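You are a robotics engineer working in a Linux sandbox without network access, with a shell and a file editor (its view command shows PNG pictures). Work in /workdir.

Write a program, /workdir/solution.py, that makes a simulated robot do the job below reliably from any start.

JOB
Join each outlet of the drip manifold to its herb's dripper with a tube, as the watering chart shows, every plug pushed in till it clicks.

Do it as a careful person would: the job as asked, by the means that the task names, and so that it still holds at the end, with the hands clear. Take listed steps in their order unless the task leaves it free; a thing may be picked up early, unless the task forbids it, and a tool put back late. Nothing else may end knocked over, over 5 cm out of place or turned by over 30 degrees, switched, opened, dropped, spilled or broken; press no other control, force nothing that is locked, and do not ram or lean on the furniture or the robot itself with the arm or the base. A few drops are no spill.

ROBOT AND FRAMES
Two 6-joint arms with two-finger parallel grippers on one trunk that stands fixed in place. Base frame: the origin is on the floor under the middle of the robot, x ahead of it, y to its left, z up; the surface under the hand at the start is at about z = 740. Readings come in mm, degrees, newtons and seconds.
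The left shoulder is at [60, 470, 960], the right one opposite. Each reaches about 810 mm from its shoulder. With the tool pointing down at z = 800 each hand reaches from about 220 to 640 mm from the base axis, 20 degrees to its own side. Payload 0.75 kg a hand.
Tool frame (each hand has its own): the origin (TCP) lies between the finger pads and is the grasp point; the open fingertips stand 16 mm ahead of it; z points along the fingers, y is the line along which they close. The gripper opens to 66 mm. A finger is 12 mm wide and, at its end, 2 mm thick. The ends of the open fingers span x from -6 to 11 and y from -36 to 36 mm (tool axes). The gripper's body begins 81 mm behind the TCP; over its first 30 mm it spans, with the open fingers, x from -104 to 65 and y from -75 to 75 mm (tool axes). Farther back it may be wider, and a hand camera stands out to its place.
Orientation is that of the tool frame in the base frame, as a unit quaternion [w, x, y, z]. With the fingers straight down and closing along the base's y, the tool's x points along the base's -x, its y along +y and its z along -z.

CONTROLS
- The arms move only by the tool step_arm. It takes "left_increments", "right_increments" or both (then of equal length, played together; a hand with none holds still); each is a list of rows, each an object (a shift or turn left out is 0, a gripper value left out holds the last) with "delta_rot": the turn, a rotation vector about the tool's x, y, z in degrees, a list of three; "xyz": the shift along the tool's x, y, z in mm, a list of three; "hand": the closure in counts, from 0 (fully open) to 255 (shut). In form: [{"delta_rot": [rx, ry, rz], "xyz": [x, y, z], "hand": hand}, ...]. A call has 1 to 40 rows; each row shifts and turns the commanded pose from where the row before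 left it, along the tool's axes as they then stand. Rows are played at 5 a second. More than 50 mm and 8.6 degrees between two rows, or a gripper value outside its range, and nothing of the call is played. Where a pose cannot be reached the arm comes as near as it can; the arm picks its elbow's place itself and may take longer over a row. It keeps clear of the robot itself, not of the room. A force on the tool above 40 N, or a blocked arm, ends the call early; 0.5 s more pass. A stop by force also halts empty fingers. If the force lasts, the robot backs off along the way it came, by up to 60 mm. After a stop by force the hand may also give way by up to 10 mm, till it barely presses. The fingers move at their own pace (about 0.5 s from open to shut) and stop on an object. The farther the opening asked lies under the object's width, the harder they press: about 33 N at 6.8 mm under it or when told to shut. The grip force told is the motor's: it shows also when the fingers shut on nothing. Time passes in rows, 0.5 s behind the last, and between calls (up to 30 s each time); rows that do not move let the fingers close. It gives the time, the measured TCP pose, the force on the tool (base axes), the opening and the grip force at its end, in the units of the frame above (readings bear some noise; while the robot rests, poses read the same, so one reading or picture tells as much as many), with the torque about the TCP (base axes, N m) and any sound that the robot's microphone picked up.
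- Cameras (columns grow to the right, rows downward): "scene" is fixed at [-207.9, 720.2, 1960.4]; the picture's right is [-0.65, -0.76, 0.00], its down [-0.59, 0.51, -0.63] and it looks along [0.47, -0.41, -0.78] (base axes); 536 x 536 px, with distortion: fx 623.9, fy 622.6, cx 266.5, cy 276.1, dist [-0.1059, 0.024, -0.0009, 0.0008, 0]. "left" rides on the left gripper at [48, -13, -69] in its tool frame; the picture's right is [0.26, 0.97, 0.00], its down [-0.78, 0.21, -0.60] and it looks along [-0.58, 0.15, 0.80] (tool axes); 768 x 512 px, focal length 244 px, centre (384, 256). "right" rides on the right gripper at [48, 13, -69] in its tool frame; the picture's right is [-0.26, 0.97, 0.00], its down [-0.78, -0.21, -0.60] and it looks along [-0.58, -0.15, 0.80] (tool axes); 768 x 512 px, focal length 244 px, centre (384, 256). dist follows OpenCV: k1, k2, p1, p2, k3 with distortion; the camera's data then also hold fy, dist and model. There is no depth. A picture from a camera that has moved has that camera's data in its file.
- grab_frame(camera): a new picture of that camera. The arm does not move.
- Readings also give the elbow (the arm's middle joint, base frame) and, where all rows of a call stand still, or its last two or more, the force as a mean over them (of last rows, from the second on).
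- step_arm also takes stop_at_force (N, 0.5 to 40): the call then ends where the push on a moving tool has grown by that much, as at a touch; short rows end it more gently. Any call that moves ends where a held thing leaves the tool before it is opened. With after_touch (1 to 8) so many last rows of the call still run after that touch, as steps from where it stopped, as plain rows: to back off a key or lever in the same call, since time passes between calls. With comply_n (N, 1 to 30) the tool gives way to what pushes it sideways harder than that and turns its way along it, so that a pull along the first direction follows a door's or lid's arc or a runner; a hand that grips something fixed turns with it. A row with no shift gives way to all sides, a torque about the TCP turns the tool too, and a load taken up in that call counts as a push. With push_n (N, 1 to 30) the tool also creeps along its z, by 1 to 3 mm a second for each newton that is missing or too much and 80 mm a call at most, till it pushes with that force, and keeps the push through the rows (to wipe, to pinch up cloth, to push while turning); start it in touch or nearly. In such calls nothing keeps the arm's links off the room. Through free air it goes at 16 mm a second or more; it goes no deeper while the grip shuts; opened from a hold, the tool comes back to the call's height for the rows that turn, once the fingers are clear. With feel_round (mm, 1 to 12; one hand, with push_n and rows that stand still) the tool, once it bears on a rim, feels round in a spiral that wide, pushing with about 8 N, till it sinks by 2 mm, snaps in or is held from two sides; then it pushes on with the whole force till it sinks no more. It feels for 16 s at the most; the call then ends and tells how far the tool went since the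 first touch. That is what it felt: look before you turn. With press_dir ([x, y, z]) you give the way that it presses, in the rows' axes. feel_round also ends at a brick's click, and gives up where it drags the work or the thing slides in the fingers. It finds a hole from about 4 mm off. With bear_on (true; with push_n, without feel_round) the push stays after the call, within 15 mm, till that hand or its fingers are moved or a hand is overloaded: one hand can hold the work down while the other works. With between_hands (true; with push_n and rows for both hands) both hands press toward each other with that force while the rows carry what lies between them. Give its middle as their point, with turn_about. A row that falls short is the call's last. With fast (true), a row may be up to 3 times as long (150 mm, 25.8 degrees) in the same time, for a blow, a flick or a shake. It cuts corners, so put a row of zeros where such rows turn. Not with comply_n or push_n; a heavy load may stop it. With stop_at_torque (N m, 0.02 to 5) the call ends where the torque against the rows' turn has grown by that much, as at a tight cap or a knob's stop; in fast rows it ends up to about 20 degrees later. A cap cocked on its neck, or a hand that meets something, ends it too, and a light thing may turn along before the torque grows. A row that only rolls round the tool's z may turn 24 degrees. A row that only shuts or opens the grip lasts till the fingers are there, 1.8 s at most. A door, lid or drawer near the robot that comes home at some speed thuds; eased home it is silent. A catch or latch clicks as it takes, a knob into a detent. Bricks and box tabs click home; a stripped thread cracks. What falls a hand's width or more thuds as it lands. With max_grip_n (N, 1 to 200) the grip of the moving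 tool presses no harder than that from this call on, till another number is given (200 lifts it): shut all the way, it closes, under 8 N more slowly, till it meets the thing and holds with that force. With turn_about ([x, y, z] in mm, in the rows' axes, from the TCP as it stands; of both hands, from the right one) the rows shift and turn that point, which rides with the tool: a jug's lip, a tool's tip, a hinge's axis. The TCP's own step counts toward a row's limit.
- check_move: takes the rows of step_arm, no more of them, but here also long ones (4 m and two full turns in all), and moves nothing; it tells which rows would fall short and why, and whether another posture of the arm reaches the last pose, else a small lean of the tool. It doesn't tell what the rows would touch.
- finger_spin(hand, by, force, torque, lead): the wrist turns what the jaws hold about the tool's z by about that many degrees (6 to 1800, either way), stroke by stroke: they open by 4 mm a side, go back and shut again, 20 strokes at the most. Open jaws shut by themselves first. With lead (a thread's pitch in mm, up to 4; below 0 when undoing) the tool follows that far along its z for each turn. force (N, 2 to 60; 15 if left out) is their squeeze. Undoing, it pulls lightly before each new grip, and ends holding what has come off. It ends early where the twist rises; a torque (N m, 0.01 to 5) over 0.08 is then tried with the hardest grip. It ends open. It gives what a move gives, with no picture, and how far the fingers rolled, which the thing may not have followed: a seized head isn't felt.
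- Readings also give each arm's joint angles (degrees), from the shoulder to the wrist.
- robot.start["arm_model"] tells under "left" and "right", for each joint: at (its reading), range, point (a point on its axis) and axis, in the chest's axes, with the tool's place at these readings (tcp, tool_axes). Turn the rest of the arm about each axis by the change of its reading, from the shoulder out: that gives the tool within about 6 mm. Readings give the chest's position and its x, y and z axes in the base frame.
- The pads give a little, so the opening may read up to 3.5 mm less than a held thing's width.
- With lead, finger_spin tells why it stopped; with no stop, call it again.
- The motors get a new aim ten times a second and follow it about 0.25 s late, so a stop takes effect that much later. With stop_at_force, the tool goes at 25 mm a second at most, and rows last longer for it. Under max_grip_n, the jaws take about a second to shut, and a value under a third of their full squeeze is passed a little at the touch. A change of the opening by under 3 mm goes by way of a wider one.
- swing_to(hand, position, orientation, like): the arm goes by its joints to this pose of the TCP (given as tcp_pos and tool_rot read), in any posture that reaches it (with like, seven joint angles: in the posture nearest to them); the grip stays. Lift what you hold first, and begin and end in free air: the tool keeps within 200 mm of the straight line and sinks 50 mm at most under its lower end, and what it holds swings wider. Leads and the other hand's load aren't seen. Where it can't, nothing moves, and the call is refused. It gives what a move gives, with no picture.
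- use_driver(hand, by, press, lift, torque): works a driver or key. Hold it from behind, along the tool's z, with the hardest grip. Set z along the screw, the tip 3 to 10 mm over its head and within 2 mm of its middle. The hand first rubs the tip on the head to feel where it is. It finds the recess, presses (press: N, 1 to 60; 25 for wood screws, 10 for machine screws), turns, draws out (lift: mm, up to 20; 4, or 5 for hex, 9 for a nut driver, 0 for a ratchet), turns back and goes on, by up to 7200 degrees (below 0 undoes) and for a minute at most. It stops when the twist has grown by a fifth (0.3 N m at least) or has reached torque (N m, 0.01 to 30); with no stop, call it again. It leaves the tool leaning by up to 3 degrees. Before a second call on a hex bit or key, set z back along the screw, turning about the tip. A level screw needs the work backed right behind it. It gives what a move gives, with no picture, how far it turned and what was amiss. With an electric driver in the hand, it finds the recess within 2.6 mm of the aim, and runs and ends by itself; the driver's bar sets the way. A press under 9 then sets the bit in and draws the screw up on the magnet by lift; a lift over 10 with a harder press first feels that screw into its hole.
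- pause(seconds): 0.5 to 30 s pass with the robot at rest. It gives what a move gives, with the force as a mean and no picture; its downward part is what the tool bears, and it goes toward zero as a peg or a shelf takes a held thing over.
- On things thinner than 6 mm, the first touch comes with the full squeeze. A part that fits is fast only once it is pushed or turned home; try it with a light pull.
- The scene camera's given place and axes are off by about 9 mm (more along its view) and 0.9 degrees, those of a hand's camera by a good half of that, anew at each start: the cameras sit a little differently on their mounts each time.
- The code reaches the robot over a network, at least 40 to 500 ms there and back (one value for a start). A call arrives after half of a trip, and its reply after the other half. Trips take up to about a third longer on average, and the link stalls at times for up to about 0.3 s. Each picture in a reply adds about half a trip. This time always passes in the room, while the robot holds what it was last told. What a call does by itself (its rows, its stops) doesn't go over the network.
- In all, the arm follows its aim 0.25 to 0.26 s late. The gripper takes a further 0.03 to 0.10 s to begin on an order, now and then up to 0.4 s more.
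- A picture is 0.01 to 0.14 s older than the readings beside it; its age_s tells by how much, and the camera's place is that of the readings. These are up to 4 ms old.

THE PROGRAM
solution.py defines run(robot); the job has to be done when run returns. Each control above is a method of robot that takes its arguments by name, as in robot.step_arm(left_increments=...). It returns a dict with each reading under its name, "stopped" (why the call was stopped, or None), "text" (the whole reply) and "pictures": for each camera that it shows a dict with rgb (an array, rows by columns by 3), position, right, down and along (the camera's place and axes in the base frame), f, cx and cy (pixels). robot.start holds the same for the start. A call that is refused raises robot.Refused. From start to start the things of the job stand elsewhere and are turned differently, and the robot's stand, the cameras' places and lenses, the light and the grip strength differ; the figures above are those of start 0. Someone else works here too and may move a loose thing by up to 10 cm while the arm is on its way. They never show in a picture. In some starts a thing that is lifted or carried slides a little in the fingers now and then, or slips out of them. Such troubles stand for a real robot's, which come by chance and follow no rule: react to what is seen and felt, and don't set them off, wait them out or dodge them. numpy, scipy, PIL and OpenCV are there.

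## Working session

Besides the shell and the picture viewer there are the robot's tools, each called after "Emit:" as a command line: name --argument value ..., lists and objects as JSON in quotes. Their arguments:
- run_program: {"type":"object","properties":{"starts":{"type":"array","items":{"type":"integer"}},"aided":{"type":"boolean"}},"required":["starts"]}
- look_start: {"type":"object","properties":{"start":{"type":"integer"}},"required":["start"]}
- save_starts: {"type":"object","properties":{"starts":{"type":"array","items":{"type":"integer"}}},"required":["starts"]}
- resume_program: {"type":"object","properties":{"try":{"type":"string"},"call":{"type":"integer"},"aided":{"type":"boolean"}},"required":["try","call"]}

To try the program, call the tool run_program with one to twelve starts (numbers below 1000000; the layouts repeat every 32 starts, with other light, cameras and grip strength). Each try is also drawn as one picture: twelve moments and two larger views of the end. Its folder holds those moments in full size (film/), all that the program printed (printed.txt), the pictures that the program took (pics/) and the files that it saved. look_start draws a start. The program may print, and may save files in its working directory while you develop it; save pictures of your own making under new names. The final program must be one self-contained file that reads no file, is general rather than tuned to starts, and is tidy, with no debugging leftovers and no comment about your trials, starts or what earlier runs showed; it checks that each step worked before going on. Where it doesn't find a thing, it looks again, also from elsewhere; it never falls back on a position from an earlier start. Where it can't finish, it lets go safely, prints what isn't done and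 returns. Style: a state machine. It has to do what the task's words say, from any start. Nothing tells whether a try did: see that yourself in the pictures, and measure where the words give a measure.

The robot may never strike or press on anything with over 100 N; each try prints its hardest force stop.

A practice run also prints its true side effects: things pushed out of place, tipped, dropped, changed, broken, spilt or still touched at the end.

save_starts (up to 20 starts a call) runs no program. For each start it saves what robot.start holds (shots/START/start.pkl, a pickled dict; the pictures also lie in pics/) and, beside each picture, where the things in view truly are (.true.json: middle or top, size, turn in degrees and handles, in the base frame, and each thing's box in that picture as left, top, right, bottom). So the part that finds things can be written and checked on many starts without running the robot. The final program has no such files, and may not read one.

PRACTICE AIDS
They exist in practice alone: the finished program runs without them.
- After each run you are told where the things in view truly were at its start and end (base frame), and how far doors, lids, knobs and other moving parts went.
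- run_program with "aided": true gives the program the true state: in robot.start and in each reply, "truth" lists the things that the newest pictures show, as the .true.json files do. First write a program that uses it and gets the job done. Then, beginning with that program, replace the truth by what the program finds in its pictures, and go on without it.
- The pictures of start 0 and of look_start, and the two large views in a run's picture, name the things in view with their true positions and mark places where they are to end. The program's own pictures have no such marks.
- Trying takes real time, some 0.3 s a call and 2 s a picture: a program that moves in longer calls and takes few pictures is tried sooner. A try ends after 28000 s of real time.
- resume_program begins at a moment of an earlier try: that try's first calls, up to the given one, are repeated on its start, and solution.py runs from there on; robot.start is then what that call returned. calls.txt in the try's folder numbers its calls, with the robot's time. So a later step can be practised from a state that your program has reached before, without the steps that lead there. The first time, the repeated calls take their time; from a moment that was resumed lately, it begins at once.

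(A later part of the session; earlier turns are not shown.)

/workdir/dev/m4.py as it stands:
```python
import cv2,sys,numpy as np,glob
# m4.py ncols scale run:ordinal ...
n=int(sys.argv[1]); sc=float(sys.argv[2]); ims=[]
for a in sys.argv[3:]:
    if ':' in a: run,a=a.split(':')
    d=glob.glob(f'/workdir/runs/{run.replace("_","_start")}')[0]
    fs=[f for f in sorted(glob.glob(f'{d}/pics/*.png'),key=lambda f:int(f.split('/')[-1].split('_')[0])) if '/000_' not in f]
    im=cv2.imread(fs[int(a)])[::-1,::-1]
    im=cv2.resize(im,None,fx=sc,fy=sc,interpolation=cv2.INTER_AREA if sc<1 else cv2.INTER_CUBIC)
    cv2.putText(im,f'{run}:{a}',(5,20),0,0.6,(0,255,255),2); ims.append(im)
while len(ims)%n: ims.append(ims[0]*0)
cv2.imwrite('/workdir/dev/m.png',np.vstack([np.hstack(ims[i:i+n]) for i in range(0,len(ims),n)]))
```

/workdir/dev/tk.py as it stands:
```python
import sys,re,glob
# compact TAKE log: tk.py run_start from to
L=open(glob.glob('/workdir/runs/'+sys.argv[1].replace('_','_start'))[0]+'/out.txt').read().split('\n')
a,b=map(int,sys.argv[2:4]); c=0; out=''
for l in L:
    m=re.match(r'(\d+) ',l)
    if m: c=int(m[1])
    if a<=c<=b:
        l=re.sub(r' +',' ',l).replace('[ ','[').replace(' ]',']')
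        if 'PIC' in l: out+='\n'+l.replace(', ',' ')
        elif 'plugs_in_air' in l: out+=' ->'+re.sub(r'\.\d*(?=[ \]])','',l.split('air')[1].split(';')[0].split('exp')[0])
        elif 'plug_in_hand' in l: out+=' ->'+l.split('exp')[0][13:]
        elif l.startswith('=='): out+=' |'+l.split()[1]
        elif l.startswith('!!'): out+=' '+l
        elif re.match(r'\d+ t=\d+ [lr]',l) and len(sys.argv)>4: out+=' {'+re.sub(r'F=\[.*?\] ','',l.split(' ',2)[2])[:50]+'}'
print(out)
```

View /workdir/dev/m.png

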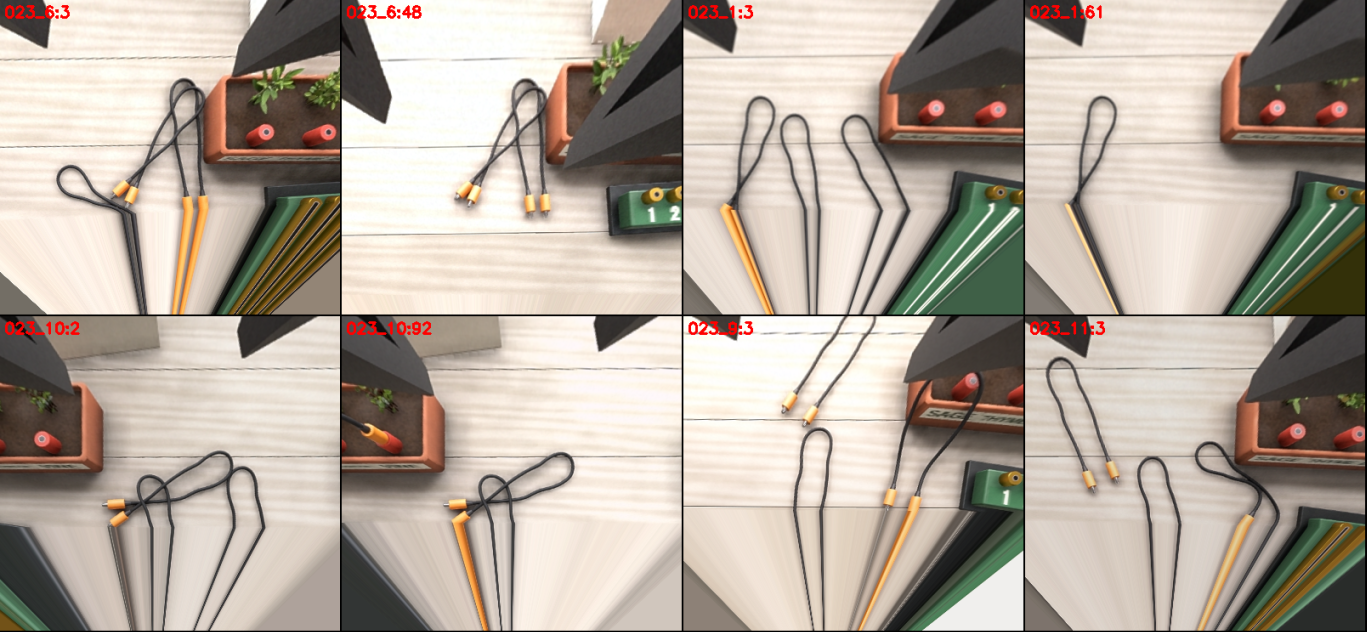

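```bash
cd /workdir/dev; python m4.py 3 0.62 023_11:72 73 74 023_11:89 91 023_6:76 023_0:72 73 75; python tk.py 023_0 205 230 m | cut -c1-250
```

```text
 {r1 [542 -108 855] w=12.6} {r5 [544 -107 843] w=12.6 the right tool went since} {r1 [546 -108 843] w=35.5} {r5 [522 -141 852] w=35.5} {r2 [491 -191 894] w=35.5} |PRESENT {l12 [354 -95 926] w=3.3} |TAKE {r1 [488 -192 893] w=65.5} {r7 [400 -192 964] w
213 PIC 63 right (362 -70 887 41) -> [366 -75 886] [-3 84 -54] q=0.89 {r5 [379 -127 898] w=65.5}
215 PIC 64 right (361 -71 884 36) -> [362 -74 885] [18 64 -75] q=0.89
217 PIC 65 right (361 -71 884 36) -> [362 -73 885] [19 64 -75] q=0.89 {r40 [360 -96 882] w=65.5}
219 PIC 66 right (352 -75 876 23) -> [354 -81 877] [-15 32 -94] q=0.86 {r1 [361 -97 879] w=43.7} {r3 [367 -76 892] w=43.7}
222 PIC 67 right (350 -76 875 23) -> [352 -82 878] [-19 32 -93] q=0.97 {r1 [365 -72 897] w=43.7}
224 PIC 68 right (350 -76 875 23) -> [352 -82 877] [-19 32 -93] q=0.89 {r1 [366 -73 896] w=6.7}
226 PIC 69 right (352 -82 872 12) -> [17. -0.4 -14.2] pitch 83 q=0.58  !! TAKE: the fingers have not shut on the plug |RECOVER {r1 [364 -72 896] w=26.6} {r28 [398 -228 1009] w=26.6 right hand out of reach} |PRESENT {l10 [356 -94 926] w=3.3} |TAKE
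```

View /workdir/dev/m.png

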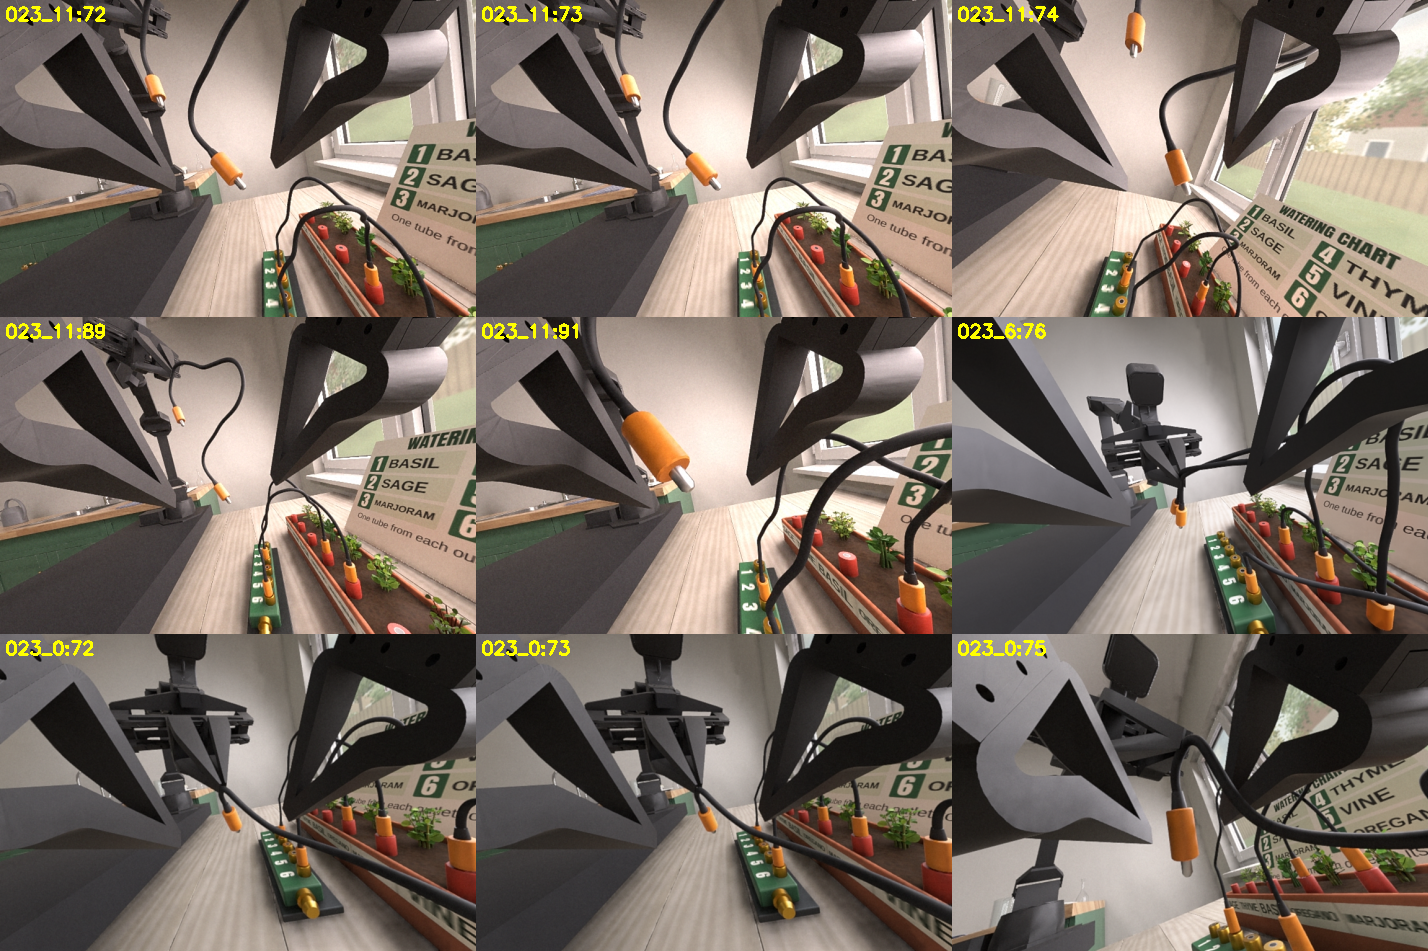

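```bash
cd /workdir; ls; ls dev dev/src; wc -l dev/src/*.py; cat dev/mk.sh
```

```text
__pycache__
dev
pics
runs
shots
solution.py
start0
dev:
air.pkl
air.py
ba0.py
ba1.py
bias.py
cal0.pkl
cal10.pkl
cal11.pkl
cal2.pkl
cal3.pkl
cal4.pkl
cal5.pkl
cal6.pkl
cal7.pkl
e.py
e1.py
ed.py
err.py
fing.pkl
fr.py
fr2.py
grips.pkl
grips.py
inhand.pkl
leans.py
lg.py
lib0.py
m.png
m1.png
m2.py
m3.py
m4.py
mk.sh
mkair.py
mont.py
mont2.py
off.py
probe1.py
probe2.py
probe3.py
pushes.py
src
src_022
src_023
t1.py
t2.py
t3.py
tk.py
top.py
views0.pkl
views1.pkl

dev/src:
a_head.py
b_arm.py
c_picture.py
d_sockets.py
e_plugs.py
f_chart.py
g_tubes.py
h_rows.py
m_job.py
z_dev.py
   78 dev/src/a_head.py
  229 dev/src/b_arm.py
  136 dev/src/c_picture.py
  173 dev/src/d_sockets.py
  270 dev/src/e_plugs.py
  106 dev/src/f_chart.py
  107 dev/src/g_tubes.py
   71 dev/src/h_rows.py
  534 dev/src/m_job.py
   91 dev/src/z_dev.py
 1795 total
#!/bin/bash
# mk.sh [final | RUN CALL]
cd /workdir
if [ "$1" = final ]; then cat dev/src/[a-y]_*.py > solution.py
else cat dev/src/[a-z]_*.py > solution.py; [ -n "$1" ] && sed -i "s/^RESUME = None/RESUME = ('$1', $2)/" solution.py; fi
python -m py_compile solution.py && wc -l solution.py
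```

```bash
cd /workdir/dev/src; cat a_head.py b_arm.py c_picture.py
```

```text
"""Joins each outlet of the drip manifold to its herb's dripper, as the chart shows.

The hands share the work on a tube. The holder picks it up just behind one plug and lets the
other plug hang; the inserter takes that plug in the air and pushes it into the dripper, then
takes the first plug from the holder and pushes it into the outlet.

Lengths are in mm, angles in degrees, forces in newtons; places are in the base frame.
"""
from dataclasses import dataclass, field
from enum import Enum, auto
from itertools import combinations, product
from operator import itemgetter

import cv2
import numpy as np
from scipy.optimize import least_squares, linear_sum_assignment, minimize
from scipy.spatial.transform import Rotation

TABLE_Z = 740.0
UP = np.array([0.0, 0.0, 1.0])


class Setback(Exception):
    """A step did not have the result that it should have had."""


# ---------------------------------------------------------------------------------- geometry

def unit(vector):
    vector = np.asarray(vector, float)
    return vector / np.linalg.norm(vector, axis=-1, keepdims=True)


def norm(vector):
    return float(np.linalg.norm(vector))


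def turn(rotation_vector):
    return cv2.Rodrigues(np.radians(np.asarray(rotation_vector, float)))[0]


def turn_of(matrix):
    return np.degrees(Rotation.from_matrix(matrix).as_rotvec())


def about_y(angle):
    c, s = np.cos(np.radians(angle)), np.sin(np.radians(angle))
    return np.array([[c, 0, s], [0, 1, 0], [-s, 0, c]])


def about_z(angle):
    c, s = np.cos(np.radians(angle)), np.sin(np.radians(angle))
    return np.array([[c, -s, 0], [s, c, 0], [0, 0, 1]])


def heading(azimuth):
    return about_z(azimuth)[:, 0]


def azimuth_of(vector):
    return float(np.degrees(np.arctan2(vector[1], vector[0])))


def angle_between(a, b):
    return float(np.degrees(np.arccos(np.clip(unit(a) @ unit(b), -1, 1))))


def aligning(a, b):
    """The smallest rotation that takes direction a to direction b."""
    axis = np.cross(a, b)
    return turn(axis / max(norm(axis), 1e-9) * angle_between(a, b))


def pointing(azimuth, pitch):
    """Tool axes: the fingers are raised by pitch from straight down, the camera below them."""
    return about_z(azimuth) @ about_y(-pitch) @ np.diag([-1.0, 1.0, -1.0])


# -------------------------------------------------------------------------------------- arms

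UPPER_ARM, ELBOW_OFFSET, FOREARM, HAND = 305.9, 11.31, 300.0, 199.8
JOINT_LOW = np.array([-170, -100, 5, -170, -100, -170.0])
JOINT_HIGH = np.array([170, 67, 170, 170, 121, 170.0])
DEAD_BAND = np.array([0.3, 0.6, 0.5, 0.15, 0.15, 0.15])
FINGER_TIP, PAD_MIDDLE, FULL_OPENING = 16.0, 2.5, 66.0
LEAST_WRIST_BEND = 12.0
TUBE_OPENING, PLUG_OPENING = (1.2, 6.0), (10.0, 15.5)


class Arm:
    """One arm with its hand and camera.

    joints is what the motors read, offsets what they are off by, and aim what they were last
    told; position and axes are the best knowledge of the true tool pose. load is the pose, in
    the tool frame, of the plug that is held: by itself (by_plug) or by the tube behind it.
    """

    def __init__(self, robot, side):
        self.robot, self.side, self.partner = robot, side, None
        self.sign = 1 if side == "left" else -1
        self.shoulder = np.array([60.0, 470.0 * self.sign, 960.0])
        self.offsets = np.zeros(6)
        self.tool_shift = np.zeros(3)
        self.colour_gains = np.ones(3, np.float32)
        self.load, self.by_plug = None, False
        position, axes = self.take_readings(robot.start)
        self.aim = self.joints.copy()
        camera = robot.start["pictures"][side]
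        self.told_mount = (axes.T @ (np.array(camera["position"]) - position),
                           axes.T @ camera_axes(camera))
        self.mount = self.told_mount

    def forward(self, joints):
        waist = about_z(joints[0])
        forearm = waist @ about_y(joints[1] + joints[2])
        axes = forearm @ about_z(joints[3]) @ about_y(joints[4]) @ about_z(joints[5])
        elbow = self.shoulder + UPPER_ARM * (waist @ about_y(joints[1] + ELBOW_OFFSET))[:, 2]
        return elbow + FOREARM * forearm[:, 2] + HAND * axes[:, 2], axes

    def true_pose(self, joints):
        position, axes = self.forward(joints + self.offsets)
        return position + axes @ self.tool_shift, axes

    def solutions(self, position, axes):
        """The joint readings at which the tool truly has this pose."""
        wrist = position - axes @ (self.tool_shift + [0, 0, HAND]) - self.shoulder
        span = norm(wrist)
        if not 150 < span < UPPER_ARM + FOREARM - 4:
            return []
        lean = np.degrees(np.arctan2(np.hypot(wrist[0], wrist[1]), wrist[2]))
        upper, fore = (np.degrees(np.arccos((a * a + span * span - b * b) / (2 * a * span)))
                       for a, b in ((UPPER_ARM, FOREARM), (FOREARM, UPPER_ARM)))
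        arm = [azimuth_of(wrist), lean - upper - ELBOW_OFFSET, upper + fore + ELBOW_OFFSET]
        rest = (about_z(arm[0]) @ about_y(lean + fore)).T @ axes
        roll, twist = azimuth_of(rest[:, 2]), azimuth_of([-rest[2, 0], rest[2, 1]])
        bend = np.degrees(np.arccos(np.clip(rest[2, 2], -1, 1)))
        choices = [np.array(arm + wrist_joints) - self.offsets for wrist_joints in
                   ([roll, bend, twist], [roll % 360 - 180, -bend, twist % 360 - 180])]
        return [joints for joints in choices if (joints > JOINT_LOW).all() and (joints < JOINT_HIGH).all()]

    def reaches(self, position, axes, least_bend=LEAST_WRIST_BEND):
        return any(abs(joints[4]) >= least_bend for joints in self.solutions(position, axes))

    def route(self, start, position, axes):
        """Joint readings along a nearly straight way from those at start to this pose."""
        first_position, first_axes = self.true_pose(start)
        shift, spin = position - first_position, turn_of(axes @ first_axes.T)
        count = int(max(norm(shift) / 70, norm(spin) / 20)) + 1
        ways = [(0, [start])]
        for share in np.arange(1, count + 1) / count:
            choices = self.solutions(first_position + share * shift, turn(share * spin) @ first_axes)
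            ways = [min(((cost + norm(joints - way[-1]) ** 2, way + [joints]) for cost, way in ways),
                        key=itemgetter(0)) for joints in choices] or ways
        way = min(ways, key=lambda way: way[0] + 0.3 * way[1][-1][3] ** 2)[1]
        if not choices or (count == 1 and abs(way[1][4] - start[4]) > 50):
            raise Setback(f"the {self.side} arm has no way to {np.round(position)}")
        return way[1:]

    def jacobian(self, joints):
        """Shift and turn of the tool for a degree of each joint."""
        position, axes = self.forward(joints)
        columns = []
        for step in 0.01 * np.eye(6):
            moved, turned = self.forward(joints + step)
            spin = turned @ axes.T
            columns.append(np.r_[moved - position,
                                 np.degrees([spin[2, 1], spin[0, 2], spin[1, 0]])])
        return np.array(columns).T / 0.01

    def _matched(self, joints, position, axes):
        """The coarse joint readings, trimmed to agree with the finer pose reading."""
        model_position, model_axes = self.forward(joints)
        miss = np.r_[position - model_position, turn_of(axes @ model_axes.T)]
        weight = np.array([5, 5, 5, 12, 12, 12.0])
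        system = np.vstack([self.jacobian(joints) * weight[:, None], 3 * np.eye(6)])
        return joints + np.linalg.lstsq(system, np.r_[miss * weight, np.zeros(6)], rcond=None)[0]

    def take_readings(self, reply):
        w, x, y, z = reply[self.side + "_tool_rot"]
        axes = Rotation.from_quat([x, y, z, w]).as_matrix()
        position = np.array(reply[self.side + "_tcp_pos"], float)
        joints = np.delete(np.array(reply[self.side + "_joint angles"], float), 2)
        joints *= [self.sign * -1, 1, 1, self.sign * -1, 1, self.sign * -1]
        self.joints = self._matched(joints, position, axes)
        self.opening = float(reply[self.side + "_gripper_width"])
        return position, axes

    @property
    def position(self):
        return self.true_pose(self.joints)[0]

    @property
    def axes(self):
        return self.true_pose(self.joints)[1]

    @property
    def pose(self):
        return self.true_pose(self.joints)

    def look(self):
        camera = self.robot.grab_frame(camera=self.side)["pictures"][self.side]
        axes = camera_axes(camera) @ self.told_mount[1].T
        position = np.array(camera["position"]) - axes @ self.told_mount[0]
        self.joints = self._matched(self.joints, position, axes)
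        return Picture(self, camera)

    def rows_through(self, way):
        poses = [self.forward(joints) for joints in way]
        return [{"xyz": (axes.T @ (next_position - position)).tolist(),
                 "delta_rot": turn_of(axes.T @ next_axes).tolist()}
                for (position, axes), (next_position, next_axes) in zip(poses, poses[1:])]

    def row_counts(self, way, step):
        """How many rows it takes to get to each point of the way."""
        counts, pieces = [0], 4
        for start, goal in zip(way, way[1:]):
            sizes = [max(norm(row["xyz"]) / step, norm(row["delta_rot"]) / 6.5)
                     for row in self.rows_through(np.linspace(start, goal, pieces + 1))]
            counts.append(counts[-1] + max(pieces * max(sizes), np.abs(goal - start).max() / 10, 0.01))
        return counts

    def review_aim(self, before):
        """Draws the aim toward where it must lie for friction to leave the joints as they are."""
        moved = self.joints - before
        likely = np.where(np.abs(moved) > 0.3, self.joints + DEAD_BAND * np.sign(moved),
                          np.clip(self.aim, self.joints - DEAD_BAND, self.joints + DEAD_BAND))
        self.aim = likely if np.abs(likely - self.aim).max() > 3 else 0.6 * likely + 0.4 * self.aim

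    def move(self, *poses, **options):
        return travel(*({self: pose} for pose in poses), **options)

    def settle(self, position, axes, tolerance, step=15):
        """Moves to a pose and makes up for what friction leaves over."""
        for _ in range(4):
            self.move((position, axes), step=step)
            miss = self.position - position
            if norm(miss * [1, 1, 0.6]) < tolerance:
                break

    def poise(self, direction):
        """Leads each joint only as a push in this direction needs it, so that the push goes straight."""
        rates = np.linalg.lstsq(self.jacobian(self.joints), np.r_[direction, 0, 0, 0], rcond=1e-3)[0]
        way = [self.aim, self.joints + DEAD_BAND * np.clip(rates / 0.03, -1, 1)]
        self.aim = way[1]
        play({self: self.rows_through(way)})

    def open_to(self, opening):
        self.load = None
        play({self: [{"hand": round(255 * (1 - opening / FULL_OPENING))}]})

    def rest(self, seconds):
        reply = self.robot.pause(seconds=seconds)
        self.take_readings(reply)
        self.partner.take_readings(reply)

    @property
    def holds(self):
        """Whether the fingers are still as far apart as the load needs."""
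        low, high = PLUG_OPENING if self.by_plug else TUBE_OPENING
        return self.load is not None and low < self.opening < high


def play(rows, **options):
    """Plays rows on one or both arms; a stop leaves the aims where the arms are."""
    first_arm = next(iter(rows))
    for first in range(0, max(map(len, rows.values())), 40):
        reply = first_arm.robot.step_arm(**{arm.side + "_increments": own[first:first + 40]
                                            for arm, own in rows.items()}, **options)
        first_arm.take_readings(reply)
        first_arm.partner.take_readings(reply)
        if reply["stopped"]:
            for arm in rows:
                arm.aim = arm.joints.copy()
            break
    return reply


def travel(*legs, step=40, **options):
    """Moves through the legs, each of which gives a tool pose for the arms that move in it."""
    arms = {arm for leg in legs for arm in leg}
    aims = {arm: arm.aim for arm in arms}
    goals = {arm: arm.joints for arm in arms}
    rows, before = {arm: [] for arm in arms}, {}
    for leg in legs:
        ways = {arm: [aims[arm]] for arm in arms}
        for arm, pose in leg.items():
            for joints in arm.route(goals[arm], *pose):
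                before[arm], goals[arm], change = goals[arm], joints, joints - goals[arm]
                aims[arm] = np.where(np.abs(change) > 0.1, joints + DEAD_BAND * np.sign(change), aims[arm])
                ways[arm].append(aims[arm])
        counts = {arm: arm.row_counts(ways[arm], step) for arm in arms}
        total = int(max(own[-1] for own in counts.values())) + 1
        for arm in arms:
            moments = np.linspace(0, counts[arm][-1], total + 1)
            rows[arm] += arm.rows_through(np.transpose([np.interp(moments, counts[arm], joint)
                                                        for joint in np.transpose(ways[arm])]))
    for arm in arms:
        arm.aim = aims[arm]
    reply = play(rows, **options)
    if reply["stopped"] and "stop_at_force" not in options:
        raise Setback(f"a move was stopped: {reply['stopped']}")
    if not reply["stopped"]:
        for arm in arms:
            arm.review_aim(before[arm])
    return reply



# ---------------------------------------------------------------------------------- pictures

TABLE_SHADE = (1.0, 0.95, 0.895)


def camera_axes(camera):
    left, _, right = np.linalg.svd(np.array([camera["right"], camera["down"], camera["along"]]).T)
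    return left @ right


def sample(image, pixels):
    """Bilinear samples of the image at an array of (column, row) pairs."""
    flat = np.asarray(pixels, np.float32).reshape(-1, 2)
    padded = np.zeros((-(-len(flat) // 512) * 512, 2), np.float32)
    padded[:len(flat)] = flat
    values = cv2.remap(image, padded.reshape(-1, 512, 2), None, cv2.INTER_LINEAR,
                       borderMode=cv2.BORDER_REPLICATE)
    return values.reshape(len(padded), -1)[:len(flat)].reshape(pixels.shape[:-1] + image.shape[2:])


def ramp(value, low, high):
    return np.clip((value - low) / (high - low), 0, 1)


def finger_outline(half_opening, side):
    """Tool-frame corners of a finger's end, each followed by a point up its edge."""
    return np.array([[7.7, 0, FINGER_TIP], [13.0, 11.3, -10], [-2.6, 0, FINGER_TIP],
                     [-10.7, 1.9, -10]]) * [1, side, 1] + [0, side * half_opening, 0]


class Picture:
    """A hand camera's picture, with the joint readings at which it was taken."""

    def __init__(self, arm, camera):
        self.arm, self.joints, self.opening = arm, arm.joints.copy(), arm.opening
        self.rgb = np.asarray(camera["rgb"], np.float32) * arm.colour_gains
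        self.focal, self.centre = float(camera["f"]), np.array([camera["cx"], camera["cy"]], float)
        self.size = np.array(self.rgb.shape[1::-1])
        self.place()

    def place(self):
        """Works out the camera's pose from the arm's present calibration."""
        self.tool_position, self.tool_axes = self.arm.true_pose(self.joints)
        self.position = self.tool_position + self.tool_axes @ self.arm.mount[0]
        self.axes = self.tool_axes @ self.arm.mount[1]

    def pixels(self, in_camera):
        return in_camera[..., :2] / np.maximum(in_camera[..., 2:], 1) * self.focal + self.centre

    def project(self, points):
        return self.pixels((points - self.position) @ self.axes)

    def ray(self, pixels):
        flat = (np.asarray(pixels, float) - self.centre) / self.focal
        return unit(np.concatenate([flat, np.ones(flat.shape[:-1] + (1,))], -1) @ self.axes.T)

    def at_height(self, pixels, height):
        ray = self.ray(pixels)
        return self.position + ray * (height - self.position[2]) / np.minimum(ray[..., 2:], -1e-3)

    def finger_mask(self, sides=(1, -1)):
        """Where the hand's own fingers are in the picture."""
        mask = np.zeros(self.rgb.shape[:2], np.uint8)
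        for side in sides:
            tip, outer, far_tip, inner = finger_outline(self.opening / 2, side)
            corners = np.array([tip, far_tip, tip + 2.3 * (outer - tip),
                                far_tip + 3.2 * (inner - far_tip),
                                tip + [12, side * 45, -60], tip + [0, side * 45, -85]])
            hull = cv2.convexHull(self.project(self.tool_position + corners @ self.tool_axes.T)
                                  .astype(np.float32))
            cv2.fillConvexPoly(mask, np.round(hull).astype(np.int32), 1)
        return mask

    def shows(self, pixels, sides=(1, -1), margin=2):
        inside = ((pixels > margin) & (pixels < self.size - 1 - margin)).all(-1)
        fingers = cv2.dilate(self.finger_mask(sides), np.ones((2 * margin + 1,) * 2, np.uint8))
        return inside & (sample(fingers.astype(np.float32), pixels) < 0.5)

    def flatten(self, origin, across, down, columns, rows):
        """The picture of a plane, sampled from origin in steps across and down; and its mask."""
        grid = (origin + np.arange(columns)[None, :, None] * np.asarray(across, float)
                + np.arange(rows)[:, None, None] * np.asarray(down, float))
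        pixels = self.project(grid)
        return sample(self.rgb, pixels), self.shows(pixels)


def calibrate_colours(arm, pictures):
    """Takes out the camera's colour cast, going by pictures that mostly show the table."""
    colours = np.vstack([picture.rgb[::4, ::4].reshape(-1, 3) for picture in pictures])
    lit = colours[((colours / arm.colour_gains).max(1) < 250)
                  & (colours.min(1) > 0.6 * np.percentile(colours.min(1), 75))]
    gains = (TABLE_SHADE / np.median(lit / lit[:, :1], 0)).astype(np.float32)
    arm.colour_gains = arm.colour_gains * gains
    for picture in pictures:
        picture.rgb *= gains


def calibrate_mount(arm, pictures):
    """Finds the camera's place on the hand from the outline of the open finger ends."""
    brightest = np.max([picture.rgb.max(2) for picture in pictures], 0)
    project = pictures[0].pixels
    told_position, told_axes = arm.told_mount
    points, normals = [], []
    for side in (1, -1):
        corners = finger_outline(pictures[0].opening / 2, side)
        flat = project((corners - told_position) @ told_axes)
        for a, b, steps in ((0, 2, np.linspace(0.2, 0.8, 6)), (0, 1, np.linspace(0.15, 1, 10)),
                            (2, 3, np.linspace(0.1, 1, 10))):
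            normal = unit(flat[b] - flat[a])[::-1] * [1, -1]
            normal *= np.sign((flat[a] - flat.mean(0)) @ normal)
            points.append(corners[a] + steps[:, None] * (corners[b] - corners[a]))
            normals.append(np.tile(normal, (len(steps), 1)))
    points, normals = np.vstack(points), np.vstack(normals)

    def outline(error):
        return project((points - told_position - error[:3]) @ (turn(error[3:]) @ told_axes))

    shifts = np.stack(np.meshgrid(*[np.arange(-16.5, 17, 1.5)] * 3), -1).reshape(-1, 3)
    guesses = project((points - told_position - shifts[:, None]) @ told_axes)
    soft = cv2.GaussianBlur(np.minimum(brightest, 150), (0, 0), 2)
    contrast = (sample(soft, guesses + 4 * normals) - sample(soft, guesses - 4 * normals)).mean(1)
    error = np.r_[shifts[contrast.argmax()], np.zeros(3)]
    for window in (6, 3):
        steps = np.arange(-window, window + 0.01, 0.25)
        scan = outline(error)[:, None] + steps[:, None] * normals[:, None]
        rise = sample(brightest, scan + normals[:, None]) - sample(brightest, scan - normals[:, None])
        edges, clear = scan[np.arange(len(scan)), rise.argmax(1)], rise.max(1) > 25
        fit = least_squares(lambda e: np.r_[2 * clear * ((outline(e) - edges) * normals).sum(1),
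                                            e / [5, 5, 5, 0.35, 0.35, 0.35]], error, loss="soft_l1")
        error = fit.x
    if (clear & (np.abs(fit.fun[:len(clear)]) < 2)).mean() < 0.75:
        raise Setback(f"the {arm.side} finger ends do not stand out in the pictures")
    arm.mount = (told_position + error[:3], turn(error[3:]) @ told_axes)
```

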